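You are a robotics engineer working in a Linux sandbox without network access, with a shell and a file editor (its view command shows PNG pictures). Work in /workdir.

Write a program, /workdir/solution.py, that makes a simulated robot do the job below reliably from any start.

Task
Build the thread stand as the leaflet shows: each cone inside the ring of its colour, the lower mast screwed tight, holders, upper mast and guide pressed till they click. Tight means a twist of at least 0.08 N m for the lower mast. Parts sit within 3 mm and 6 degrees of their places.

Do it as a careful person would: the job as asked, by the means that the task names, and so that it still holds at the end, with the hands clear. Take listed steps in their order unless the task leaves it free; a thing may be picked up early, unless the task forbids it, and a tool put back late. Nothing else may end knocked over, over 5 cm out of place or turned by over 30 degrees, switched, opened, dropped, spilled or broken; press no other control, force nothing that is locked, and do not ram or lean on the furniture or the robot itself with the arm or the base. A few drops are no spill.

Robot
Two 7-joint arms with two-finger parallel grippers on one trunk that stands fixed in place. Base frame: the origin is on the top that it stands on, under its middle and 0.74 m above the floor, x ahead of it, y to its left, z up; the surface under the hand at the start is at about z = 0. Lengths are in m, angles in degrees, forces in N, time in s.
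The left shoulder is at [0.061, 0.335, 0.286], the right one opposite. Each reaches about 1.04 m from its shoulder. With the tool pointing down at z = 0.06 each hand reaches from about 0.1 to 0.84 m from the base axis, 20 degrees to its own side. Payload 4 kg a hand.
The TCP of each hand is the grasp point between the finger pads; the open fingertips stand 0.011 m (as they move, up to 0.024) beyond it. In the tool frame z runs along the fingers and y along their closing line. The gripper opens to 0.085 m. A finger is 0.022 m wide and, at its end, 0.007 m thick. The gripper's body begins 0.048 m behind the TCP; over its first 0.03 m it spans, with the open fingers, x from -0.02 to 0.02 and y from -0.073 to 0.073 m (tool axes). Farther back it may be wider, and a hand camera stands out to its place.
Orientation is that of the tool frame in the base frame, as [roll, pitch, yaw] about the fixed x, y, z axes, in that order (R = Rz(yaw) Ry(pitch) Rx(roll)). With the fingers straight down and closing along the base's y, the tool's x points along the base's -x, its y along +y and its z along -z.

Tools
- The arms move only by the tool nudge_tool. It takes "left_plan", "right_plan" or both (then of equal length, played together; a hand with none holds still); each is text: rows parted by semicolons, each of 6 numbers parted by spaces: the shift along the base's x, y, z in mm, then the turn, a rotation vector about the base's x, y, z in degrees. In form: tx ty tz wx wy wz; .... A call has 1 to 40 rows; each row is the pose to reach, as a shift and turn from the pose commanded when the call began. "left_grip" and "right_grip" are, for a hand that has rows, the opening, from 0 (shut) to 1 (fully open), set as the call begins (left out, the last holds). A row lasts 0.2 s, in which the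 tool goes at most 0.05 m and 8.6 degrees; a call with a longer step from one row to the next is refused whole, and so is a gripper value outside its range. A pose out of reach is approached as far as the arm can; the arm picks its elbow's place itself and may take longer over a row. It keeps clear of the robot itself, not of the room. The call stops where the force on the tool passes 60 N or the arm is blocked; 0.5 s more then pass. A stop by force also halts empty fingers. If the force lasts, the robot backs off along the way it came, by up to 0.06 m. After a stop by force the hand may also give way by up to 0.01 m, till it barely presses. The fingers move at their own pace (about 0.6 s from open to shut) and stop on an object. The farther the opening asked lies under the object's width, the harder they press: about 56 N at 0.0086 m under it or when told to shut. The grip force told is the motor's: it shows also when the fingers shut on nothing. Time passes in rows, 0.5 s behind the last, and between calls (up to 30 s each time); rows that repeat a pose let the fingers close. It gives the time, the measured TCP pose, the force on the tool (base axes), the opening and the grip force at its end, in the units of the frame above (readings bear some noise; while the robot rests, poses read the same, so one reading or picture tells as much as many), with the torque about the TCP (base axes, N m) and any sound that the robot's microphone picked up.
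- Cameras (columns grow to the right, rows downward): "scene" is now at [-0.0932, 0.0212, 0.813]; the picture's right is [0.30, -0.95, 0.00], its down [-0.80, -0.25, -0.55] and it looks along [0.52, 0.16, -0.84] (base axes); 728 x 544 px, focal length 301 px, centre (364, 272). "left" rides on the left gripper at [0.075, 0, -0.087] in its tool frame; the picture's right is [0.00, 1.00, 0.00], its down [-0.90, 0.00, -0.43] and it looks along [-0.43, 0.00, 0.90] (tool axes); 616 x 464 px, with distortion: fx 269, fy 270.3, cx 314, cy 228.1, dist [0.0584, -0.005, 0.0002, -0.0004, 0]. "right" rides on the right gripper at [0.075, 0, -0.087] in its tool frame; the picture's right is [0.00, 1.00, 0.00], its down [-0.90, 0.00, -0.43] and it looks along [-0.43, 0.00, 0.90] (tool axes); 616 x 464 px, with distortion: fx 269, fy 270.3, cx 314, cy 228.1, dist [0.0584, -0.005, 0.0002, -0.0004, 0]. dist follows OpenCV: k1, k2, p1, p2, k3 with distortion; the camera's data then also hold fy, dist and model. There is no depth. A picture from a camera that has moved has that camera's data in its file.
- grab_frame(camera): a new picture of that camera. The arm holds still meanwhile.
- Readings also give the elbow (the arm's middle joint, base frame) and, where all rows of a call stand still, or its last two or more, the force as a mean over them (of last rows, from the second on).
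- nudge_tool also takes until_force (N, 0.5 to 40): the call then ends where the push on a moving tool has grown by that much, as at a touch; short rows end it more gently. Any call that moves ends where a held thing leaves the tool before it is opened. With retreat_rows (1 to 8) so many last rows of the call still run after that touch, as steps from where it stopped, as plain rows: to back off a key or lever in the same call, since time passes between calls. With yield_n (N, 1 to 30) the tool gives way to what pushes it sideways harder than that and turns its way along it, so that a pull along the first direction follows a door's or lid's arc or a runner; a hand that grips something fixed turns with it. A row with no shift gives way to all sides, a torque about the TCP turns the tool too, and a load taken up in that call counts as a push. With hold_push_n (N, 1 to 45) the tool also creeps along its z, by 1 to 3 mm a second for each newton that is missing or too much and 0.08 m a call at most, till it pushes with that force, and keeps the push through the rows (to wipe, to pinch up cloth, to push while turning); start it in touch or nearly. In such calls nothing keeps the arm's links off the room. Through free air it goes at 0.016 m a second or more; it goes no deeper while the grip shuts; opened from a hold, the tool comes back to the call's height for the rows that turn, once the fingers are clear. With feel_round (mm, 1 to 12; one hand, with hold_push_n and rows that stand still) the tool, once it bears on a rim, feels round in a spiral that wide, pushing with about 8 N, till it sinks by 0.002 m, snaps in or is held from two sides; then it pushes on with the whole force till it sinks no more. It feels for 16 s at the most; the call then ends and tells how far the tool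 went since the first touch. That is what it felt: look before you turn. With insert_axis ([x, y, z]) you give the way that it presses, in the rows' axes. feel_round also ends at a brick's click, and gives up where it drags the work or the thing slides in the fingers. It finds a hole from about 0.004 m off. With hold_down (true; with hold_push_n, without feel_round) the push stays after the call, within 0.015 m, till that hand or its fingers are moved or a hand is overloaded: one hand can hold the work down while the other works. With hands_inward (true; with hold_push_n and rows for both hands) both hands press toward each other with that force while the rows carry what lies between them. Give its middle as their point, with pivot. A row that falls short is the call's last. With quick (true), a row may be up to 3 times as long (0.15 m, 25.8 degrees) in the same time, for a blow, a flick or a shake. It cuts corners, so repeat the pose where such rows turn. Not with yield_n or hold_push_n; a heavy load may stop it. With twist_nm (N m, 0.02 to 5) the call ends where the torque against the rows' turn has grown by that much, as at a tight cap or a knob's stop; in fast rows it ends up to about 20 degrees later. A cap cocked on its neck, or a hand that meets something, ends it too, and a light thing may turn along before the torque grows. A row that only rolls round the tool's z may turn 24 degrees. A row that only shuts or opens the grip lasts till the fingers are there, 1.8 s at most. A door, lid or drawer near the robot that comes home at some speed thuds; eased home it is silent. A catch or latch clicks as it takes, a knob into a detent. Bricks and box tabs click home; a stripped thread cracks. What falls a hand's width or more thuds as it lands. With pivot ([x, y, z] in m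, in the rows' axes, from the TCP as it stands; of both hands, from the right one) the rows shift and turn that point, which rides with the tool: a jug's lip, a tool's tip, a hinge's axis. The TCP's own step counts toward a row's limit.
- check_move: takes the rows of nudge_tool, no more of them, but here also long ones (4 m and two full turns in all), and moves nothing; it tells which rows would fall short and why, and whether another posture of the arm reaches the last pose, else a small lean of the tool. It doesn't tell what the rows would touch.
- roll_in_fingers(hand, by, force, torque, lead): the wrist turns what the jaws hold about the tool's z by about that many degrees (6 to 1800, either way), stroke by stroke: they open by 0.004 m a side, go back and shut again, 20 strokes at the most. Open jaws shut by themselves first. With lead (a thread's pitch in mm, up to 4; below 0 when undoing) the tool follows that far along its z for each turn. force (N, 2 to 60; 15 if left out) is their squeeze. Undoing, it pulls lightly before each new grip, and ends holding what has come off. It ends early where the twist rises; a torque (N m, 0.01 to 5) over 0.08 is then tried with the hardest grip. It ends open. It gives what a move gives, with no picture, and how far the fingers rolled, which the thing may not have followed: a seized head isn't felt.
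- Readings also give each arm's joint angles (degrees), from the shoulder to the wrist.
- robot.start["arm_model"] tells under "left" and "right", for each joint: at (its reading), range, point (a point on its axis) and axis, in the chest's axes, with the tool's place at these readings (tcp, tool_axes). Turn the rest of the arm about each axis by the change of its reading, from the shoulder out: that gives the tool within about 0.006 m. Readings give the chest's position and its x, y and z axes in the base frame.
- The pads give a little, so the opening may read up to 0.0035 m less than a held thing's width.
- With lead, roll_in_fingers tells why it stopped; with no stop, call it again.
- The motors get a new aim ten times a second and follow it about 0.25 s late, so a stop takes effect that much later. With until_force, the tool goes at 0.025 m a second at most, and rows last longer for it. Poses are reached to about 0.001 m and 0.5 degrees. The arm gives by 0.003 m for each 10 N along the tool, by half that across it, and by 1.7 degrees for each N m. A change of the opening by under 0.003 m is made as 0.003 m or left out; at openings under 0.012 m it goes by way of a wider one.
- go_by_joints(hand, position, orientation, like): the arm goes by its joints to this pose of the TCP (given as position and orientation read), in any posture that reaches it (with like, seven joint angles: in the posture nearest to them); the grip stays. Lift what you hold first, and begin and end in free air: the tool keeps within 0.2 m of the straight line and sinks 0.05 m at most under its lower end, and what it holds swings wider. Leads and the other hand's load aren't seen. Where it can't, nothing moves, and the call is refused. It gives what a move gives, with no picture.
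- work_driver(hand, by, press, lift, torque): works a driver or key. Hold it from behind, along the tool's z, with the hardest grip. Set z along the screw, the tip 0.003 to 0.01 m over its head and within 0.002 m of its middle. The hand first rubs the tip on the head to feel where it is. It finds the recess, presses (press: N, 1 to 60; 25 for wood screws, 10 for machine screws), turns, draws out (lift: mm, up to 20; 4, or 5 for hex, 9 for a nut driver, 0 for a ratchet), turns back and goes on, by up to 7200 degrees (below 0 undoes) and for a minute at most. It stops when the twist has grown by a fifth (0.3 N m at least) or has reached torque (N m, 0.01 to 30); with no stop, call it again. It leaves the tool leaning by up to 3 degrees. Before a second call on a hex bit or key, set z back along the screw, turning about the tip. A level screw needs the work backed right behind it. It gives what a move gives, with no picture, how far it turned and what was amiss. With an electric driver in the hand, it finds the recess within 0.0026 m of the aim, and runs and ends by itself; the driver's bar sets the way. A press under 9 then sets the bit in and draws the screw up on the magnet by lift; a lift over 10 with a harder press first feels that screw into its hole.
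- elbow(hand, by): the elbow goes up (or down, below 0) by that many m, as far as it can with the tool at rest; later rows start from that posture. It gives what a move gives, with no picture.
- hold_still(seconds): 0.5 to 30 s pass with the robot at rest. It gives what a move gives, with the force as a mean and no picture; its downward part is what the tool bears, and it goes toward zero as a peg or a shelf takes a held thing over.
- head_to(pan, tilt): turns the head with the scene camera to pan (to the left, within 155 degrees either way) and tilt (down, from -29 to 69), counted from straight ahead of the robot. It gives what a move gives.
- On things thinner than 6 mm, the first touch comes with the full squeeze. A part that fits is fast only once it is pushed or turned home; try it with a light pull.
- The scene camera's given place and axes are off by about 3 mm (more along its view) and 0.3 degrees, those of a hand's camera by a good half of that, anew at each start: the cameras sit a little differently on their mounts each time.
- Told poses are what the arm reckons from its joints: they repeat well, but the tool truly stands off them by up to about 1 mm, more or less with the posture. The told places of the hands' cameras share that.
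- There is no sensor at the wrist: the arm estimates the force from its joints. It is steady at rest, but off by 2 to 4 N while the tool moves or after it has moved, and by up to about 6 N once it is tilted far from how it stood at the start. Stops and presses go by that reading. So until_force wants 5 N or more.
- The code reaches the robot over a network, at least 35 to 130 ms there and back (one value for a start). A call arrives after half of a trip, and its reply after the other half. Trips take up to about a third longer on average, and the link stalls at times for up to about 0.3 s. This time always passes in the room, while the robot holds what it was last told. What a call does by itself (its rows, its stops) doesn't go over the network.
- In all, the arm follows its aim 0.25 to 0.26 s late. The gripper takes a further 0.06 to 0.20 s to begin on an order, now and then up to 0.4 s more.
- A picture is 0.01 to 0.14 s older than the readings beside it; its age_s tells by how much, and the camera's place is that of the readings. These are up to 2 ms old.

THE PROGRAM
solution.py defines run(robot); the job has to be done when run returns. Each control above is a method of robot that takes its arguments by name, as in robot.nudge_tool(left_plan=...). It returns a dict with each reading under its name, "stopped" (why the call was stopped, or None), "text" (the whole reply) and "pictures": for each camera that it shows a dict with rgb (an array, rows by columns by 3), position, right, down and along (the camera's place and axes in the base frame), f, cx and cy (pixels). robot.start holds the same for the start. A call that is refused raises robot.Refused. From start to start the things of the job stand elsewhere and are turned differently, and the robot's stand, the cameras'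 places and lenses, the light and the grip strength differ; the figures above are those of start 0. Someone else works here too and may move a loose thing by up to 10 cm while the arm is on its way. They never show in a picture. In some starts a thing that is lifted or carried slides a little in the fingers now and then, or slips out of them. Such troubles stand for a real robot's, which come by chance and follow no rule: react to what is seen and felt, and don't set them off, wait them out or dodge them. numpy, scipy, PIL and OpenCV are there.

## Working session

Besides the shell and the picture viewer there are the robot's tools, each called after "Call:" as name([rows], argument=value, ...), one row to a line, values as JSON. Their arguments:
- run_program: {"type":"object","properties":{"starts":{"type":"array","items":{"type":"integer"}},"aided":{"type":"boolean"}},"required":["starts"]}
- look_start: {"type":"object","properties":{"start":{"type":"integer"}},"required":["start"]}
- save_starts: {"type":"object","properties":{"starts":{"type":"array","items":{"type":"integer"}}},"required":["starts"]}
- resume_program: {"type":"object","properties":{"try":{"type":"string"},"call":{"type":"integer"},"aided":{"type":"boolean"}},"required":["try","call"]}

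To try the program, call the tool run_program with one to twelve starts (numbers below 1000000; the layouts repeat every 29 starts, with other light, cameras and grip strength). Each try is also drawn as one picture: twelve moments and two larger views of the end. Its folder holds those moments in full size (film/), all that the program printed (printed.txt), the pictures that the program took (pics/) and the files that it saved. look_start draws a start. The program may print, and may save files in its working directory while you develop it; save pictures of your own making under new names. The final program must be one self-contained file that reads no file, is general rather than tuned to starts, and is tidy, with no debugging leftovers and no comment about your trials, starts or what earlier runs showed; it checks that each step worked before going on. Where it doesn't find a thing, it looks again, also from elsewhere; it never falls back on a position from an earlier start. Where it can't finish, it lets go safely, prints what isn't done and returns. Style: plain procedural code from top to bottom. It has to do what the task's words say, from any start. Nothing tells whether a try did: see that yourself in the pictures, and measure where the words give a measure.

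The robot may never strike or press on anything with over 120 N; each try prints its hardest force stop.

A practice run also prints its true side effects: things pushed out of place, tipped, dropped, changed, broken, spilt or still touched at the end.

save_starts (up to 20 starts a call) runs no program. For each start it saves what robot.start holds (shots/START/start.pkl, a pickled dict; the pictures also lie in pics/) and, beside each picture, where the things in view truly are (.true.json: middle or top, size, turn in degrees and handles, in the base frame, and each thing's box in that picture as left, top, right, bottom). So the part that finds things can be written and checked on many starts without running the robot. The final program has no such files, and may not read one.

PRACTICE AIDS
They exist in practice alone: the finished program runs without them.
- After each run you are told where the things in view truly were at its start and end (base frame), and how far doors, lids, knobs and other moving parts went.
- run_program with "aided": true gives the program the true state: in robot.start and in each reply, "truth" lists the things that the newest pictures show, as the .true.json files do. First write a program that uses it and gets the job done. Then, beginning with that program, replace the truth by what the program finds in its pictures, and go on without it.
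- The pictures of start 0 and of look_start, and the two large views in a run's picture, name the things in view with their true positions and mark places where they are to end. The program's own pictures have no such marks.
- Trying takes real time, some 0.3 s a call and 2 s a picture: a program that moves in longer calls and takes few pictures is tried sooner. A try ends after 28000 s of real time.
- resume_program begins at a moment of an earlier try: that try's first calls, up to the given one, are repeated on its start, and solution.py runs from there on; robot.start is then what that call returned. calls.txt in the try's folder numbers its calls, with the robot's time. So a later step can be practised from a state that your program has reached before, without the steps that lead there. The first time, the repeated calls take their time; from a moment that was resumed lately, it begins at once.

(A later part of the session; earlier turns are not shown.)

```bash
cd /workdir && cat src/c_room.py src/e_grasp.py src/f_survey.py
```

```text
# ---------------------------------------------------------------- what the hand must keep clear of

TALLEST, HIGH = 0.27, 0.36
CELL = 0.01
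GRID_LOW = np.array([-0.5, -1.2, 0.005])
GRID_SHAPE = (170, 240, 32)


def radius_at(kind, height):
    radii, heights = np.array(PROFILE[kind]).T
    return np.interp(height, heights, radii)


def length_of(kind):
    return PROFILE[kind][-1][1] if kind in PROFILE else 0.0


def spindle(base, k):
    """The foot of a spindle, counted round the base from the red ring."""
    return base["foot"] + RING_CIRCLE * heading(base["yaw"] + 120 * k) + BASE_TOP * UP


def seat_of(base, kind, k):
    """A part as it sits on the base when fitted; its entry is how far above that it first meets the stand."""
    height, entry = SEAT[kind]
    foot = spindle(base, k) if kind in ("cup", "holder", "cone") else base["foot"] + BASE_TOP * UP
    return {"kind": kind, "foot": foot + (height - BASE_TOP) * UP, "axis": UP, "yaw": base["yaw"], "entry": entry,
            **({"colour": COLOURS[k]} if kind == "cone" else {})}


def built_parts(base):
    return [seat_of(base, kind, k) for kind, k in S["built"]]


def rods_of(thing):
    """A thing as flat-ended rods (from, to, radius)."""
    foot, axis, kind = thing["foot"], thing["axis"], thing["kind"]
    if kind == "base":
        return [(foot, foot + BASE_TOP * UP, BASE_RADIUS), (foot, foot + STUD_TOP * UP, 0.004)] + [
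            (spindle(thing, k), spindle(thing, k) + (SPINDLE_TOP - BASE_TOP) * UP, 0.003) for k in range(3)]
    if kind == "block":
        along = heading(thing["yaw"])
        pegs = [foot + side * 0.028 * along for side in (-1, 1)]
        return [(foot + t * along, foot + t * along + 0.012 * UP, 0.022) for t in np.linspace(-0.034, 0.034, 5)] + [
            (peg, peg + 0.022 * UP, 0.004) for peg in pegs]
    rods = [(foot + z0 * axis, foot + z1 * axis, max(r0, r1))
            for (r0, z0), (r1, z1) in zip(PROFILE[kind][:-1], PROFILE[kind][1:]) if z1 > z0]
    if kind == "guide":
        hub = foot + ARM_HEIGHT * axis
        rods += [(hub, hub + 0.067 * heading(thing["yaw"] + 120 * k), 0.004) for k in range(3)]
    return rods


def rod_gap(points, rods, within=0.08):
    """Distance of each point to the nearest rod."""
    gap = np.full(points.shape[:-1], 1.0)
    low, high = points.reshape(-1, 3).min(0), points.reshape(-1, 3).max(0)
    for a, b, radius in rods:
        if np.any(np.minimum(a, b) - radius - within > high) or np.any(np.maximum(a, b) + radius + within < low):
            continue
        d = points - (a + b) / 2
        along = d @ unit(b - a)
        side = np.sqrt(np.maximum(np.einsum("...i,...i", d, d) - along ** 2, 0)) - radius
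        end = abs(along) - np.linalg.norm(b - a) / 2
        gap = np.minimum(gap, np.hypot(np.maximum(side, 0), np.maximum(end, 0)) + np.minimum(np.maximum(side, end), 0))
    return gap


def map_gap(points):
    index = (points.reshape(-1, 3) - GRID_LOW) / CELL
    over = np.maximum(index[:, 2] - GRID_SHAPE[2] + 1, 0) * CELL
    return (ndimage.map_coordinates(S["room"], index.T, order=1, mode="nearest") + 0.7 * over).reshape(points.shape[:-1])


def ground_gap(points):
    """Distance of each point to where the table is not known to be bare."""
    return ndimage.map_coordinates(S["ground"], ((points - GRID_LOW) / CELL)[:, :2].T, order=1, mode="nearest")


def high_pose(hand, swing, reach=0.3):
    place = S["arm"][hand]["shoulder"] + reach * heading(swing)
    return np.array([place[0], place[1], HIGH, swing, 0])


def parking_pose(hand):
    return high_pose(hand, 110 if hand == "left" else -110, 0.27)


def fixed_rods():
    """The head's post and the arms' columns."""
    return [(np.zeros(3), 0.1 * UP, 0.052), (np.array([-0.06, 0, 0.1]), np.array([0.075, 0, 0.1]), 0.026),
            (np.array([0.0, 0, 0.1]), np.array([-0.08, 0, 0.9]), 0.025)] + [
        (S["arm"][hand]["shoulder"] * [1, 1, 0], S["arm"][hand]["shoulder"] + 0.05 * UP, 0.05) for hand in HANDS]


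def other_arm(hand, as_is):
    """The other arm: as it stands, or as it will stand when parked."""
    other = HANDS[hand == "left"]
    shoulder, (tcp, axes) = S["arm"][other]["shoulder"], measured(other)
    elbow = np.array(S["reading"][other + "_elbow"])
    if not as_is:
        q = parking_pose(other)
        tcp, axes, elbow = q[:3], frame(q), posture(other, q)[0]
    wrist = tcp - 0.31 * axes[:, 2]
    return [(shoulder, elbow + 0.12 * (elbow - shoulder), 0.055), (elbow, wrist + 0.12 * (wrist - elbow), 0.055),
            (wrist, tcp + 0.02 * axes[:, 2], 0.09)]


def slack(hand, q, width, skip=(), load=None, as_is=False):
    """For each pose, the room to spare between the arm and all else (below 0: too near or out of reach)."""
    q = np.asarray(q, float)
    balls = hand_balls(width)
    if load is not None:
        balls = np.vstack([balls, load])
    elbow, wrist, roll, spare = posture(hand, q)
    points = q[..., None, :3] + np.einsum("...ij,bj->...bi", frame(q), balls[:, :3])
    radius, wanted = balls[:, 3], balls[:, 4]
    rods = [rod for thing in S["things"] if not any(thing is other for other in skip) for rod in rods_of(thing)]
    shoulder = S["arm"][hand]["shoulder"]
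    body = fixed_rods() + other_arm(hand, as_is)
    gap = np.minimum.reduce([rod_gap(points, rods) - wanted, map_gap(points) - 0.006,
                             rod_gap(points, body) - 0.012]) - radius
    gap = np.minimum(gap, np.where(wanted > 0.003, points[..., 2] - radius - wanted, 1)).min(-1)
    t = np.linspace(0, 1, 6)[:, None]
    links = np.concatenate([wrist[..., None, :] * (1 - t) + elbow[..., None, :] * t,
                            elbow[..., None, :] * (1 - t[1:4]) + shoulder * t[1:4]], -2)
    body = [rod for rod in body if np.linalg.norm(rod[1] - shoulder) > 0.06]
    gap = np.minimum(gap, np.minimum(rod_gap(links, body) - 0.06, map_gap(links) - 0.07).min(-1))
    return np.minimum(gap, 0.002 * spare)


def roll_spare(hand, q):
    return 166 - abs(posture(hand, np.asarray(q, float))[2])


def path_slack(hand, points, width, skip=(), load=None):
    """The least room to spare on a path, excused near its ends as far as the ends themselves lack it."""
    path = subdivide(points, 0.02, 10)
    roll = np.unwrap(posture(hand, path)[2], period=360)
    if abs(roll[0]) > 120 and S["arm"][hand]["roll sign"] * S["reading"][hand + "_joint angles"][6] * roll[0] < 0:
        roll -= 360 * np.sign(roll[0])
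    if np.any(abs(roll) > max(168, abs(roll[0]) + 3)) or abs(roll[-1]) > 168:
        return -1.0
    room = slack(hand, path, width, skip, load, as_is=True)
    travelled = np.r_[0, np.cumsum(np.linalg.norm(np.diff(path * [1, 1, 1, 0.002, 0.002], axis=0), axis=1))]
    wanted = np.minimum.reduce([0.012 + 0 * room, room[0] - 0.003 + 0.15 * travelled,
                                room[-1] - 0.003 + 0.15 * (travelled[-1] - travelled)])
    return float((room - wanted).min())


def routes(hand, start, goal):
    """Ways from one pose to another, the plain ones first."""
    shoulder = S["arm"][hand]["shoulder"]
    rng = np.random.default_rng(0)
    ends = [np.r_[goal[:3], start[3] + wrap(goal[3] - start[3]) + lap, goal[4]] for lap in (0, 360, -360)]
    ends = [end for end in ends if abs(end[3] - start[3]) < 520]
    a, b = start[:3] - shoulder, goal[:3] - shoulder
    for end in ends:
        yield [start, end]
    lowest = max(start[2], goal[2])
    for height in [lowest] + [h for h in (0.09, 0.13, 0.17, 0.21, 0.25, 0.30, 0.35, 0.41) if h > lowest + 0.015]:
        for end in ends:
            first, last = np.r_[start[:2], height, start[3:]], np.r_[end[:2], height, end[3:]]
            yield [start, first, last, end]
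            t = np.linspace(0, 1, 6)[1:-1]
            for bulge in (0.0, 0.1, -0.1):
                reach = np.hypot(*a[:2]) * (1 - t) + np.hypot(*b[:2]) * t + bulge * np.sin(np.pi * t)
                arc = first + t[:, None] * (last - first)
                arc[:, :2] = (shoulder + reach[:, None] * heading(bearing(a) * (1 - t) + bearing(b) * t))[:, :2]
                yield [start, first, *arc, last, end]
    for _ in range(400):
        end = ends[rng.integers(len(ends))]
        side = rng.uniform(min(bearing(a), bearing(b)) - 30, max(bearing(a), bearing(b)) + 30)
        middle = (shoulder + rng.uniform(0.25, 0.6) * heading(side))[:2]
        height = rng.uniform(0.18, 0.42)
        yield [start, raised(start, rng.uniform(0, max(height - start[2], 0))),
               np.r_[middle, height, start[3], start[4] * rng.integers(2)], np.r_[middle, height, end[3], end[4] * rng.integers(2)],
               raised(end, rng.uniform(0, max(height - end[2], 0))), end]


def find_route(hand, goal, width, skip=(), load=None, then=()):
    """A clear way to the goal that the robot can go, and on through the poses of `then`; or None."""
    start, refusals = pose_of(hand), 0
    for points in routes(hand, start, np.asarray(goal, float)):
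        if path_slack(hand, points, width, skip, load) < 0:
            continue
        points = [b for a, b in zip(points[:-1], points[1:]) if np.any(abs(b - a) > 1e-6)] or points[-1:]
        onward = [np.r_[q[:3], points[-1][3] + wrap(q[3] - points[-1][3]), q[4]] for q in then]
        if in_reach(hand, points + onward):
            return points
        refusals += 1
        if refusals >= 3:
            break
    return None


def lift_elbow(hand):
    top = posture(hand, pose_of(hand))[0][2]
    if S["reading"][hand + "_elbow"][2] < top - 0.04:
        command("elbow", hand, by=float(top - S["reading"][hand + "_elbow"][2]))


def travel(hand, goal, width=None, skip=(), load=None, then=()):
    """Goes to the goal through free air; False if there is no way."""
    points = find_route(hand, goal, max(opening(hand), width or 0), skip, load, then)
    if points is None:
        return False
    reply = follow(hand, points, width)
    if reply["stopped"]:
        raise Trouble("the %s hand was stopped on its way: %s" % (hand, reply["stopped"]))
    if np.linalg.norm(measured(hand)[0] - goal[:3]) > 0.01:
        raise Trouble("the %s hand fell short" % hand)
    return True


def swing_to(hand, goal):
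    """Rises over everything, then goes by the joints into the plain posture with the elbow up."""
    arm, here = S["arm"][hand], pose_of(hand)
    if here[2] < HIGH - 0.015:
        out = here[:3] - arm["shoulder"]
        roll = np.clip(arm["roll sign"] * S["reading"][hand + "_joint angles"][6], -120, 120)
        lifted = [high_pose(hand, bearing(out) + aside, np.clip(np.hypot(*out[:2]), 0.27, far)) + [0, 0, 0, roll, 0]
                  for aside in (0, 20, -20, 45, -45) for far in (0.55, 0.42)]
        if not any(slack(hand, q, opening(hand), as_is=True) > 0 and travel(hand, q) for q in lifted):
            raise Trouble("the %s hand finds no way up" % hand)
    like = [arm["swing sign"] * bearing(goal[:3] - arm["shoulder"]), -5, 0, 105, 0, 80, 0]
    try:
        reply = command("go_by_joints", hand, position=list(map(float, goal[:3])), like=list(map(float, like)),
                        orientation=list(map(float, Rotation.from_matrix(frame(goal)).as_euler("xyz", degrees=True))))
    except S["robot"].Refused:
        if not travel(hand, goal):
            raise Trouble("the %s arm finds no way round" % hand)
    else:
        if reply["stopped"]:
            raise Trouble("the %s arm was stopped on its way: %s" % (hand, reply["stopped"]))


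def park(hand):
    """Puts an arm out of the way, high up beside the robot."""
    if not S["parked"][hand]:
        swing_to(hand, parking_pose(hand))
        S["parked"][hand] = True


def use(hand, toward):
    """Clears the other arm away and readies this one for work at a point."""
    park(HANDS[hand == "left"])
    joints = S["reading"][hand + "_joint angles"]
    if S["parked"][hand] or abs(joints[2]) > 100 or abs(joints[0]) > 160:
        S["parked"][hand] = False
        swing = bearing(toward - S["arm"][hand]["shoulder"])
        limits = (-55, 120) if hand == "left" else (-120, 55)
        swing_to(hand, high_pose(hand, np.clip(swing, *limits)))
    lift_elbow(hand)



# ---------------------------------------------------------------- choosing grips

# Height on the part where the pads' middle line meets its axis, that point's distance from
# the fingertips, and the part's width there.
GRIP = {"cup": (0.0075, 0.0055, 0.057), "holder": (0.026, 0.010, 0.0325), "cone": (0.078, 0.008, 0.0398),
        "lower": (0.072, 0.012, 0.015), "upper": (0.062, 0.012, 0.015), "guide": (0.019, 0.007, 0.025)}
LYING_GRIP = {"lower": (0.050, 0.010, 0.015), "upper": (0.040, 0.009, 0.015), "cone": (0.050, 0.012, 0.044),
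              "holder": (0.020, 0.010, 0.033)}
FIT_LEANS = (0, -5, 5, -9, 9)
MOVE_LEANS = (0, -10, 10, -20, 20, -30, 30, -40, 40)
RAISE_LEANS = (-45, 45, -35, 35, -55, 55, -27, 27)
ENOUGH = 0.006


def upright(thing):
    return thing["axis"][2] > 0.9


def grip_of(thing):
    return (GRIP if upright(thing) else LYING_GRIP)[thing["kind"]]


def grip_poses(thing, yaws, lean):
    """Poses that take the thing between the pads."""
    height, depth, width = grip_of(thing)
    q = np.zeros((len(yaws), 5))
    q[:, 3], q[:, 4] = yaws, lean
    slant, level = abs(np.sin(np.radians(lean))), np.cos(np.radians(lean))
    q[:, :3] = thing["foot"] + height * thing["axis"] - (fingertip(width) - depth - 0.006 * slant) * frame(q)[..., 2]
    floor = 0.010 if thing["kind"] == "guide" else 0.002
    q[:, 2] = np.maximum(q[:, 2], floor + fingertip(width) * level + 0.011 * slant)
    return q


def grip_yaws(thing):
    """The hand's yaws for a grip, in groups that each hold the thing alike."""
    if not upright(thing):
        return [bearing(thing["axis"]) + np.array([turn]) for turn in (0, 180)]
    if thing["kind"] == "guide":
        return [thing["yaw"] + turn + np.arange(0, 360, 120) for turn in (0, 60, 30, 90)]
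    if thing["kind"] == "holder":
        return [thing["yaw"] + np.arange(0, 360, 60)]
    return [np.arange(0, 360, 10)]


def in_hand(thing, p, axes):
    """The thing's place in the frame of a tool at p."""
    mark = heading(thing["yaw"]) if upright(thing) else unit(np.cross(UP, thing["axis"]))
    return {"kind": thing["kind"], "foot": axes.T @ (thing["foot"] - p), "axis": axes.T @ thing["axis"],
            "mark": axes.T @ mark, "width": grip_of(thing)[2]}


def load_balls(held):
    """A held thing as balls in the tool frame."""
    kind, balls = held["kind"], []
    side = np.cross(held["axis"], held["mark"])
    if kind == "cup":
        balls = [(*(held["foot"] + 0.006 * held["axis"] + 0.022 * (np.cos(a) * held["mark"] + np.sin(a) * side)), 0.007)
                 for a in np.radians(np.arange(0, 360, 30))]
    else:
        for height in np.arange(0.004, length_of(kind), 0.012):
            radius = radius_at(kind, height)
            balls.append((*(held["foot"] + max(height, 0.7 * radius) * held["axis"]), radius))
    if kind == "guide":
        balls += [(*(held["foot"] + ARM_HEIGHT * held["axis"] + r * (np.cos(a) * held["mark"] + np.sin(a) * side)), 0.007)
                  for a in np.radians([0, 120, 240]) for r in (0.03, 0.045, 0.06)]
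    return np.array([(*ball, 0.002) for ball in balls])


def set_poses(held, goal, yaws=None):
    """Poses that bring the held thing to the goal; the hand's yaw is free where the thing's is."""
    slope = np.degrees(np.arctan2(-held["axis"][0], -held["axis"][2]))
    if upright(goal):
        lean = slope
        if goal["kind"] == "guide" and "entry" in goal:
            yaws = goal["yaw"] - bearing(frame([0, 0, 0, 0, lean]) @ held["mark"]) + np.arange(0, 360, 120)
        elif yaws is None:
            yaws = np.arange(0, 360, 10)
    else:
        tilt = np.degrees(np.arccos(goal["axis"][2]))
        lean = min(slope + tilt, slope - tilt, key=lambda a: abs(wrap(a)))
        yaws = [bearing(goal["axis"]) - bearing(frame([0, 0, 0, 0, lean]) @ held["axis"])]
    q = np.zeros((len(yaws), 5))
    q[:, 3], q[:, 4] = yaws, wrap(lean)
    q[:, :3] = goal["foot"] - frame(q) @ held["foot"]
    return q


def way_out(q, lift=0.015, back=0.05):
    """Poses from a grip out into free air: up, then back along the fingers."""
    way = np.stack([raised(q, h) for h in (0, lift / 2, lift, lift, lift)])
    way[3, ..., :3] -= back / 2 * frame(q)[..., 2]
    way[4, ..., :3] -= back * frame(q)[..., 2]
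    return way


def way_off(q, goal):
    """Poses from the goal up to where the thing is clear of its seat, or the hand of the thing."""
    return way_out(q, goal["entry"] + 0.02, 0.0) if "entry" in goal else way_out(q, 0.03, 0.04)


def rated(hand, way, width, skip, load):
    """The poses that begin these ways, the best first, and what each is worth."""
    room = np.minimum.reduce([slack(hand, way, min(width + 0.016, FULL_OPENING), skip).min(0),
                              slack(hand, way[2:], width, skip, load).min(0), slack(hand, way[0], width, skip),
                              0.002 * roll_spare(hand, way).min(0)])
    worth = np.minimum(room, ENOUGH) + 0.05 * np.minimum(room, 0.03) - 4e-6 * abs(posture(hand, way[0])[2])
    order = [k for k in np.argsort(-worth) if room[k] > 0]
    return way[0][order], worth[order]


def grips(thing, leans, skip):
    """The ways of holding a thing that leave room: (hand, held, poses, worth)."""
    found = []
    for lean in leans:
        for yaws in grip_yaws(thing):
            q = grip_poses(thing, yaws, lean)
            held = in_hand(thing, q[0, :3], frame(q[0]))
            for hand in HANDS:
                poses, worth = rated(hand, way_out(q), held["width"], skip, load_balls(held))
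                if len(poses):
                    found.append((hand, held, poses, worth[0]))
    return found


def placings(hand, held, goal, skip):
    q = set_poses(held, goal)
    if abs(q[0, 4]) > 66:
        return [], []
    return rated(hand, way_off(q, goal), held["width"], [*skip, *goal.get("on", [])], load_balls(held))


def best_move(options, goal, skip):
    """The best of these grips for taking the thing to the goal: (worth, hand, poses, goal), or None."""
    best = None
    for hand, held, poses, worth in options:
        lean_cost = (4e-4 if "entry" in goal else 1e-5) * abs(poses[0, 4])
        if best and min(worth, 0.0075) - lean_cost < best[0]:
            continue
        worths = placings(hand, held, goal, skip)[1]
        if len(worths) and (not best or min(worth, worths[0]) - lean_cost > best[0]):
            best = (min(worth, worths[0]) - lean_cost, hand, poses, goal)
    return best


def free_spots(thing, margin):
    """Places on the bare table with room round them, the roomiest and handiest first."""
    x, y = np.meshgrid(np.arange(0.12, 0.66, 0.01), np.arange(-0.62, 0.62, 0.01))
    points = np.column_stack([x.ravel(), y.ravel(), 0.006 + 0 * x.ravel()])
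    rods = [rod for other in S["things"] if other is not thing for rod in rods_of(other)]
    rods += fixed_rods()
    room = np.minimum(rod_gap(points, rods, 0.15), ground_gap(points))
    tall = np.minimum(rod_gap(points + 0.1 * UP, rods, 0.15), map_gap(points + 0.12 * UP))
    reach = np.min([abs(np.hypot(*(points - S["arm"][hand]["shoulder"])[:, :2].T) - 0.42) for hand in HANDS], 0)
    worth = np.minimum(room, 0.06) + 0.5 * np.minimum(tall, 0.14) - 0.15 * reach
    worth -= 0.05 * np.linalg.norm(points - S["base"]["foot"], axis=1)
    worth[room < margin] = -1
    spots = []
    while worth.max() > -1 and len(spots) < 16:
        spots.append(points[worth.argmax()] * [1, 1, 0])
        worth[np.linalg.norm(points - spots[-1], axis=1) < 0.06] = -1
    return spots


def laid_down(thing, middle, direction):
    """The thing as it would lie on the table."""
    kind = thing["kind"]
    slope = {"lower": 0.047, "upper": 0.0, "cone": 0.09, "holder": 0.14}[kind]
    axis = unit(heading(direction) - slope * UP)
    return {**thing, "foot": (middle - 0.5 * length_of(kind) * axis) * [1, 1, 0] + radius_at(kind, 0.004) * UP, "axis": axis}


def next_move(thing, seat):
    """The next move on a thing's way to its seat: straight there, or first to a better place on the table."""
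    skip, kind = [thing], thing["kind"]
    fit_leans = FIT_LEANS[:1] if kind == "lower" else FIT_LEANS
    direct = best_move(grips(thing, fit_leans, skip), seat, skip) if upright(thing) else None
    if direct and direct[0] > 0.003:
        return direct
    first_grips = grips(thing, MOVE_LEANS if upright(thing) else RAISE_LEANS, skip)
    choices, stands = [(direct[0] + 0.001, direct)] if direct else [], []
    for spot in free_spots(thing, 0.075 if kind == "guide" else radius_at(kind, 0.004) + 0.015):
        stand = {**thing, "foot": spot, "axis": UP}
        onward = best_move(grips(stand, fit_leans, skip), seat, skip)
        if onward:
            stands.append((stand, onward[0]))
            move = best_move(first_grips, stand, skip)
            if move:
                choices.append((min(move[0], onward[0]), move))
                if choices[-1][0] > 0.005:
                    break
    if not upright(thing) and (not choices or max(worth for worth, _ in choices) < 0.002):
        first_grips = grips(thing, MOVE_LEANS, skip)
        for spot in free_spots(thing, 0.03):
            for direction in range(0, 360, 30):
                lying = laid_down(thing, spot, direction)
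                ends = lying["foot"] + np.linspace(0, length_of(kind), 6)[:, None] * lying["axis"]
                rods = [rod for other in S["things"] if other is not thing for rod in rods_of(other)]
                if min(rod_gap(ends, rods).min(), ground_gap(ends).min()) < radius_at(kind, 0.004) + 0.012:
                    continue
                second_grips = grips(lying, RAISE_LEANS[:4], skip)
                move = second_grips and best_move(first_grips, lying, skip)
                for stand, worth in stands[:4] if move else []:
                    onward = best_move(second_grips, stand, skip)
                    if onward:
                        choices.append((min(move[0], onward[0], worth) - 0.001, move))
                        if choices[-1][0] > 0.004:
                            return move
    if not choices:
        raise Trouble("no grip leaves room to move the %s" % kind)
    return max(choices, key=lambda choice: choice[0])[1]

# ---------------------------------------------------------------- looking about

CAMERA_AT = np.array([0.075, 0.0, -0.087])
CAMERA_VIEW = unit([-0.21, 0.0, 0.98])


def view_poses(hand, point, heights, facing=None):
    """Poses that have the point in the middle of the camera's free view, the best first."""
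    yaw, lean, height = (a.ravel() for a in np.meshgrid(np.arange(0.0, 360, 15), [-32.0, -22, -12, -2, 8, 18, 28], heights))
    q = np.column_stack([0 * yaw, 0 * yaw, height, yaw, lean])
    camera, sight = frame(q) @ CAMERA_AT, frame(q) @ CAMERA_VIEW
    q[:, :2] = (point - camera + sight * ((height + camera[:, 2] - point[2]) / sight[:, 2])[:, None])[:, :2]
    cost = abs(lean + 12) / 20 + abs(posture(hand, q)[2]) / 150 + 10 * (height - heights[0])
    if facing is not None:
        cost += abs(wrap(yaw - facing, 180)) / 40
    good = np.minimum(slack(hand, q, FULL_OPENING), 0.002 * roll_spare(hand, q)) > 0.012
    order = [k for k in np.argsort(cost) if good[k]]
    return q[order], cost[order]


def look_over(points, facings, heights):
    """Takes a picture over each point, with the hand that stands best for it."""
    plans = {hand: [] for hand in HANDS}
    for point, facing in zip(points, facings):
        options = {hand: view_poses(hand, point, heights, facing) for hand in HANDS}
        options = {hand: option for hand, option in options.items() if len(option[0])}
        if options:
            hand = min(options, key=lambda h: options[h][1][0] + 0.5 * np.linalg.norm(point - S["arm"][h]["shoulder"]))
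            plans[hand].append(options[hand][0])
    views = []
    for hand in sorted(HANDS, key=lambda h: S["parked"][h]):
        side = 1 if hand == "left" else -1
        for poses in sorted(plans[hand], key=lambda q: -side * bearing(q[0, :3] - S["arm"][hand]["shoulder"])):
            use(hand, poses[0, :3])
            if any(travel(hand, q, FULL_OPENING) for q in poses[:12:3]):
                views.append(snap(hand))
    return views
```

```bash
cd /workdir && cat src/d1_camera.py src/d2_fit.py
```

```text
# ---------------------------------------------------------------- pictures

# Colours are taken as log(red / green), called warm, and log(green / blue), called sallow.
WOOD_COLOUR = (0.17, 0.27)


def lattice(*ranges):
    return np.stack(np.meshgrid(*ranges, indexing="ij"), -1).reshape(-1, len(ranges))


def aim_camera(view):
    """Sets the view's place and axes from the told ones and what is known of the camera's mount."""
    mount = S["mount"][view["camera"]]
    view["position"] = view["told position"] + mount[:3] @ view["told axes"]
    view["axes"] = turn_matrix(mount[3:]) @ view["told axes"]


def project(view, points):
    """Pixel column, row and depth of points."""
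    local = (points - view["position"].astype(points.dtype)) @ view["axes"].T.astype(points.dtype)
    depth = np.maximum(local[..., 2], 0.01)
    x, y = local[..., 0] / depth, local[..., 1] / depth
    k1, k2, p1, p2, k3 = view["dist"]
    r2 = np.minimum(x * x + y * y, 3)
    gain = 1 + r2 * (k1 + r2 * (k2 + r2 * k3))
    return (view["cx"] + view["f"] * (x * gain + 2 * p1 * x * y + p2 * (r2 + 2 * x * x)),
            view["cy"] + view["fy"] * (y * gain + 2 * p2 * x * y + p1 * (r2 + 2 * y * y)), depth)


def pixels(view, points):
    return np.stack(project(view, points)[:2], -1)


def sample(image, u, v):
    """The image at these places, and 0 outside it."""
    shape, count = np.shape(u), np.size(u)
    maps = [np.resize(np.clip(a, -9, 9999).astype(np.float32), (count // 1024 + 1, 1024)) for a in (u, v)]
    values = cv2.remap(image, *maps, cv2.INTER_LINEAR, borderMode=cv2.BORDER_CONSTANT)
    return values.reshape(-1, *image.shape[2:])[:count].reshape(*shape, *image.shape[2:])


def ramp(values, low, high):
    return np.clip((values - low) / (high - low), 0, 1).astype(np.float32)


def disk(radius):
    return cv2.getStructuringElement(cv2.MORPH_ELLIPSE, (2 * radius + 1, 2 * radius + 1))


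def fill_hull(mask, view, points):
    hull = cv2.convexHull(np.round(np.clip(pixels(view, np.asarray(points, float)), -3000, 3000)).astype(np.int32))
    cv2.fillConvexPoly(mask, hull, 1)


def gripper_mask(view, p, axes, width):
    """The pixels that the hand's own fingers cover."""
    mask, tip, half = np.zeros(view["rgb"].shape[:2], np.uint8), fingertip(width), width / 2
    pad = [(half - 0.001, tip), (half + 0.007, tip), (half + 0.015, tip - 0.038), (half - 0.001, tip - 0.038)]
    inner = [(half + 0.001, tip - 0.038), (half + 0.015, tip - 0.035), (half + 0.018, tip - 0.044), (0.024, -0.085), (0.007, -0.085)]
    outer = [(half + 0.010, tip - 0.042), (half + 0.029, tip - 0.040), (0.064 + 0.16 * width, -0.061 - 0.2 * width), (0.03, -0.085)]
    palm = [(0, -0.048), (0.03, -0.048), (0.04, -0.085), (0, -0.085)]
    for corners, depth in ((pad, 0.0115), (inner, 0.017), (outer, 0.014), (palm, 0.012)):
        for side in (-1, 1):
            fill_hull(mask, view, [p + axes @ (x, side * y, z) for y, z in corners for x in (-depth, depth)])
    return cv2.dilate(mask, disk(2)) > 0


def table_colour(view, rgb, warm, sallow):
    """The commonest wood-like colour in the work area; the camera's last one if the view shows too little of it."""
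    plan = lattice(np.arange(0.0, 0.7, 0.004), np.arange(-0.7, 0.7, 0.004), [0.0])
    if "base" in S:
        out = np.linalg.norm(plan - S["base"]["foot"], axis=1)
        plan = plan[(out > BASE_RADIUS + 0.02) & (out < 0.45)]
    warm, sallow, light, shown = sample(np.dstack([warm, sallow, rgb.max(-1), view["open"]]), *project(view, plan)[:2]).T
    likely = (shown > 0.99) & (light > 60) & (light < 250)
    bins = np.arange(0.03, 0.35, 0.01), np.arange(0.16, 0.48, 0.01)
    counts = ndimage.gaussian_filter(np.histogram2d(warm[likely], sallow[likely], bins)[0], 1.5)
    if counts.sum() > 300:
        peak = np.unravel_index(counts.argmax(), counts.shape)
        S["table colour"][view["camera"]] = bins[0][peak[0]] + 0.005, bins[1][peak[1]] + 0.005
    return S["table colour"].get(view["camera"], WOOD_COLOUR)


def colour_classes(view):
    """How much each pixel looks like each material, judged against the colour of the table."""
    rgb = cv2.GaussianBlur(view["rgb"], (0, 0), 0.7)
    red, green, blue = np.log(rgb + 6).transpose(2, 0, 1)
    usual = np.float32(table_colour(view, rgb, red - green, green - blue))
    warm, sallow = red - green - usual[0], green - blue - usual[1]
    warm = np.where(rgb[..., 0] > 250, np.maximum(warm, 0), warm)
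    glare = ramp(rgb[..., 1], 246, 252) * ramp(rgb[..., 2], 234, 224)
    sallow = sallow * (1 - glare) + np.maximum(sallow, 0) * glare
    table = ramp(abs(warm), 0.15, 0.11) * ramp(sallow, -0.15, -0.10) * ramp(sallow, 0.24, 0.16) * view["open"]
    small = cv2.resize(np.dstack([table, table * green]), None, fx=0.125, fy=0.125, interpolation=cv2.INTER_AREA)
    small = cv2.GaussianBlur(small, (0, 0), 3) + 0.01 * small.mean((0, 1)) + 1e-6
    light = green - cv2.resize(small[..., 1] / small[..., 0], green.shape[::-1])
    grey = ramp(sallow, -0.11, -0.19) * ramp(sallow, -0.52, -0.42) * ramp(warm, -0.33, -0.26) * ramp(warm, 0.15, 0.05)
    leafy = sallow - 0.3 * warm
    view["class"] = {
        "warm": np.clip(warm, -0.5, 0.5), "sallow": np.clip(sallow, -0.7, 0.5),
        "table": table, "grey": grey, "dark": grey * ramp(light, -0.25, -0.5), "pale": grey * ramp(light, -0.9, -0.55),
        "red": ramp(warm, 0.15, 0.35) * ramp(sallow, 0.02, -0.08), "blue": ramp(sallow, -0.38, -0.5) * ramp(leafy, -0.3, -0.38),
        "yellow": ramp(sallow, 0.14, 0.3) * ramp(abs(warm), 0.35, 0.25),
        "teal": ramp(warm, -0.26, -0.36) * ramp(leafy, 0.03, -0.02) * ramp(leafy, -0.33, -0.25),
        "mat": ramp(warm, -0.26, -0.36) * ramp(leafy, -0.01, 0.03),
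        "wood": ramp(warm + 0.4 * sallow, 0.05, 0.11) * ramp(warm, 0.3, 0.22) * ramp(sallow, -0.08, -0.02) * ramp(sallow, 0.3, 0.2)}


def edge_maps(view):
    """For each pixel, the direction of its edge as a doubled angle, weighted by how sure the edge is."""
    tone = np.sqrt(view["rgb"] + 4)
    view["tone"] = cv2.GaussianBlur(tone + 1.2 * (tone - tone.mean(-1, keepdims=True)), (0, 0), 0.7)
    gx, gy = (cv2.Sobel(view["tone"], -1, dx, 1 - dx, scale=0.125) for dx in (1, 0))
    xx, xy, yy = (gx * gx).sum(-1), (gx * gy).sum(-1), (gy * gy).sum(-1)
    view["edges"] = np.dstack([xx - yy, 2 * xy]) * (view["open"] / (xx + yy + 0.12))[..., None]


def make_view(camera, picture):
    view = {"camera": camera, "rgb": np.asarray(picture["rgb"], np.float32), "told position": np.array(picture["position"], float),
            "told axes": np.array([picture["right"], picture["down"], picture["along"]], float),
            "f": float(picture["f"]), "fy": float(picture.get("fy", picture["f"])), "cx": float(picture["cx"]), "cy": float(picture["cy"]),
            "dist": [float(k) for k in picture.get("dist", [0] * 5)]}
    aim_camera(view)
    view["open"] = np.ones(view["rgb"].shape[:2], np.float32)
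    if camera in HANDS:
        view["tool"] = measured(camera)
        view["open"][gripper_mask(view, *view["tool"], opening(camera))] = 0
    colour_classes(view)
    edge_maps(view)
    mark_bulk(view)
    return view


def snap(camera):
    return make_view(camera, S["robot"].grab_frame(camera=camera)["pictures"][camera])


# ---------------------------------------------------------------- fitting the parts' shapes to pictures

def axes_of(thing):
    """The thing's own axes as columns: x toward its yaw, z along its axis."""
    z = thing["axis"]
    x = heading(thing["yaw"]) if abs(z[2]) > 0.7 else np.cross(UP, z)
    x = unit(x - z * (x @ z))
    return np.column_stack([x, np.cross(z, x), z])


def shifted(thing, step):
    """The thing shifted by step[:3] and turned about its middle by the rotation vector step[3:]."""
    turn, arm = turn_matrix(step[3:]), thing["axis"] * length_of(thing["kind"]) / 2
    axes = turn @ axes_of(thing)
    return {**thing, "foot": thing["foot"] + step[:3] + arm - turn @ arm, "axis": axes[:, 2], "yaw": float(bearing(axes[:, 0]))}


def circle(radius, height, pitch, centre=(0.0, 0.0)):
    angles = np.linspace(0, 360, int(max(8, 6.28 * radius / pitch)), endpoint=False)
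    return radius * heading(angles) + [*centre, height], heading(angles + 90)


def line(a, b, pitch):
    a, b = np.asarray(a, float), np.asarray(b, float)
    count = int(max(1, np.linalg.norm(b - a) / pitch))
    return a + (np.arange(count)[:, None] + 0.5) / count * (b - a), np.tile(unit(b - a), (count, 1))


def turned_edges(profile, eye, pitch, mirrored=None):
    """The rims of a turned shape and its sides as they show from the eye. A bright rod that lies
    mirrors the table on its flanks, so it seems to end where it mirrors the level direction."""
    edges = [circle(radius, height, pitch) for radius, height in profile]
    for (r0, h0), (r1, h1) in zip(profile[:-1], profile[1:]):
        grazing = (r0 + (eye[2] - h0) * (r1 - r0) / (h1 - h0)) / (np.hypot(*eye[:2]) + 1e-9) if h1 > h0 else 1
        for side in (-1, 1) if abs(grazing) < 1 else ():
            out = heading(bearing(eye) + side * np.degrees(np.arccos(grazing)))
            if mirrored is not None and r0 < 0.01:
                out = unit(heading(bearing(eye)) + side * mirrored)
            edges.append(line(r0 * out + h0 * UP, r1 * out + h1 * UP, pitch))
    return edges


def within(kind, points):
    """Which of these points, in the part's own axes, lie in its material."""
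    if kind == "block":
        return np.all(abs(points - BLOCK_SIZE * UP / 2) < BLOCK_SIZE / 2 - 0.0002, -1)
    radius, height = np.hypot(points[..., 0], points[..., 1]), points[..., 2]
    solid = (height > 0.0002) & (height < length_of(kind) - 0.0002) & (radius < radius_at(kind, height) - 0.0003)
    if kind in BORE:
        radii, heights = np.array(BORE[kind][::-1]).T
        solid &= radius > np.interp(height + 0.0002, heights, radii) + 0.0003
    if kind == "holder":
        solid &= (radius < 0.0077) | (height < 0.0025) | (radius * np.radians(abs(wrap(bearing(points), 60))) < 0.0007)
    return solid


def own_edges(kind, eye, pitch, lying):
    """Points on the edges of a part that show from the eye, and their directions, in the part's own axes."""
    if kind == "base":
        edges = [circle(radius, BASE_TOP, 2 * pitch, RING_CIRCLE * heading(120 * k)[:2])
                 for k in range(3) for radius in (RING_INNER, RING_OUTER)]
    elif kind == "block":
        corners = BLOCK_SIZE / 2 * [(1, 1, 0), (-1, 1, 0), (-1, -1, 0), (1, -1, 0)]
        edges = [line(corners[k - 1] + h * UP, corners[k] + h * UP, pitch) for k in range(4) for h in (0, BLOCK_SIZE[2])]
    elif kind == "holder":
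        edges = [circle(0.0205, 0.001, pitch), circle(0.0032, 0.040, pitch / 2)]
        rib = PROFILE[kind][1:] + [(0.008, 0.040)]
        for angle in range(0, 360, 60):
            for side in (-1, 1):
                corners = [r * heading(angle) + 0.0009 * side * heading(angle + 90) + h * UP for r, h in rib]
                edges += [line(a, b, pitch) for a, b in zip(corners[:-1], corners[1:])]
            edges.append(line(*(0.008 * heading(angle + turn) + 0.040 * UP for turn in (12, 48)), pitch))
    else:
        edges = turned_edges(PROFILE[kind], eye, pitch, heading(0) if lying and kind == "lower" else None)
        edges += [circle(radius, height, pitch) for radius, height in BORE.get(kind, [])[:3]]
    for angle in range(0, 360, 120) if kind == "guide" else ():
        out = heading(angle)
        beside = 0.0015 * unit(np.cross(out, eye - 0.03 * out))
        edges += [line(0.014 * out + ARM_HEIGHT * UP + side * beside, 0.053 * out + ARM_HEIGHT * UP + side * beside, 2 * pitch)
                  for side in (-1, 1)]
        edges += [circle(radius, ARM_HEIGHT, 2 * pitch, RING_CIRCLE * out[:2]) for radius in (0.004, 0.0068)]
    points, directions = (np.vstack(column) for column in zip(*edges))
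    if kind == "base":
        return points, directions
    reach = np.r_[0.0005:0.012:0.001, 0.012:0.1:0.003]
    hidden = within(kind, points[:, None] + reach[:, None] * unit(eye - points)[:, None]).any(1)
    return points[~hidden], directions[~hidden]


def outline(thing, view, others=()):
    """The thing's edges that the view can show: points, their pixels and the edges' normals in the picture."""
    axes = axes_of(thing)
    eye = (view["position"] - thing["foot"]) @ axes
    points, directions = own_edges(thing["kind"], eye, max(0.001, 1.6 * np.linalg.norm(eye) / view["f"]), abs(axes[2, 2]) < 0.7)
    points, directions = thing["foot"] + points @ axes.T, directions @ axes.T
    at = pixels(view, points)
    along = unit(pixels(view, points + 0.0005 * directions) - at)
    normals = np.column_stack([-along[:, 1], along[:, 0]])
    shown = np.minimum(*(sample(view["open"], *(at + side * normals).T) for side in (-2, 2))) > 0.99
    rods = [rod for other in others for rod in rods_of(other)]
    if rods and shown.any():
        sight = points[shown, None] + np.r_[0.005:0.03:0.003, 0.03:0.2:0.005][:, None] * unit(view["position"] - points[shown])[:, None]
        shown[shown] = rod_gap(sight, rods, 0.002).min(1) > 0.0008
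    return points[shown], at[shown], normals[shown]


def edge_response(view, at, normals):
    doubled = np.stack([normals[:, 0] ** 2 - normals[:, 1] ** 2, 2 * normals[:, 0] * normals[:, 1]], -1)
    return (sample(view["edges"], at[..., 0], at[..., 1]) * doubled).sum(-1)


def motion(thing, view, points, freedoms):
    """How these points of the thing move in the picture with each freedom: points by 2 by freedoms."""
    middle, at = thing["foot"] + thing["axis"] * length_of(thing["kind"]) / 2, pixels(view, points)
    return np.stack([(pixels(view, points + 0.02 * (f[:3] + np.cross(np.radians(f[3:]), points - middle))) - at) / 0.02
                     for f in freedoms], -1)


def slide(thing, views, freedoms, steps, others=()):
    """The thing moved along its freedoms, by one of these steps, to where its edges match the views best."""
    total = np.zeros(len(steps))
    for view in views:
        points, at, normals = outline(thing, view, others)
        if len(points):
            keep = slice(None, None, len(points) // 250 + 1)
            moved = at[keep] + np.einsum("pif,sf->spi", motion(thing, view, points[keep], freedoms), steps)
            total += edge_response(view, moved, normals[keep]).sum(1)
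    return shifted(thing, steps[total.argmax()] @ freedoms)


def edge_offsets(view, at, normals, span):
    """How far along each normal the nearest strong edge lies, and its weight."""
    t = np.arange(-span - 1, span + 1.01, 0.5)
    tone = sample(view["tone"], at[:, :1] + t * normals[:, :1], at[:, 1:] + t * normals[:, 1:])
    slope, t = np.linalg.norm(tone[:, 2:] - tone[:, :-2], axis=-1), t[1:-1]
    before, here, after = slope[:, :-2], slope[:, 1:-1], slope[:, 2:]
    worth = here * (here >= before) * (here > after) * np.exp(-(t[1:-1] / span) ** 2)
    rows, best = np.arange(len(at)), worth.argmax(1)
    before, here, after = before[rows, best], here[rows, best], after[rows, best]
    offsets = t[1:-1][best] + 0.25 * (before - after) / np.minimum(before - 2 * here + after, -1e-6)
    found = worth[rows, best] > 0
    offsets = np.where(found, offsets, 0)
    return offsets, found * np.maximum(edge_response(view, at + offsets[:, None] * normals, normals), 0) ** 2


def refine(thing, views, freedoms, others=()):
    """Fits the thing to the edges near its outline. Each freedom is a step of about the likely error."""
    gone = np.zeros(len(freedoms))
    for span in (2.5, 2.0, 1.5, 1.5):
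        normal, right = np.eye(len(freedoms)), -gone
        for view in views:
            points, at, normals = outline(thing, view, others)
            if len(points):
                offsets, weights = edge_offsets(view, at, normals, span)
                weights = 0.5 * weights / (1 + (offsets / (0.5 * span)) ** 2)
                rows = np.einsum("pif,pi->pf", motion(thing, view, points, freedoms), normals)
                normal, right = normal + rows.T @ (weights[:, None] * rows), right + rows.T @ (weights * offsets)
        step = np.linalg.solve(normal, right)
        thing, gone = shifted(thing, step @ freedoms), gone + step
    return thing


def edge_match(thing, view, others=()):
    """How well the view bears the thing's edges out, from 0 to 1, and how many edge points it shows."""
    points, at, normals = outline(thing, view, others)
    if len(points) < 10:
        return 0.0, 0
    offsets, weights = edge_offsets(view, at, normals, 1.5)
    return float(np.mean(np.sqrt(weights) * (abs(offsets) < 1.3))), len(points)


def freedoms_of(*steps):
    """Freedoms from pairs of a direction and a size: metres of shift if under 0.1, else degrees of turn."""
    return np.array([np.r_[size * np.asarray(way), 0, 0, 0] if size < 0.1 else np.r_[0, 0, 0, size * np.asarray(way)]
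                     for way, size in steps])


def fit_on_table(thing, views, others=(), reach=0.006, height=0.0001):
    """Fits a thing that rests on something level, from up to `reach` away."""
    kind, near = thing["kind"], np.linspace(-1, 1, 2 * int(reach / 0.0008) + 1)
    steps = [((1, 0, 0), reach), ((0, 1, 0), reach)]
    marked = kind in ("base", "block", "guide", "holder") or not upright(thing)
    if marked:
        steps.append((UP, 8 if kind in ("holder", "guide") else 5))
    thing = slide(thing, views, freedoms_of(*steps), lattice(near, near, *[np.linspace(-1, 1, 7)] * marked), others)
    steps.append((UP, height))
    if not upright(thing):
        steps.append((unit(np.cross(UP, thing["axis"])), 0.1 + 1200 * height))
        steps += [(thing["axis"], 8)] * (kind == "holder")
    return refine(thing, views, freedoms_of(*steps), others)
```

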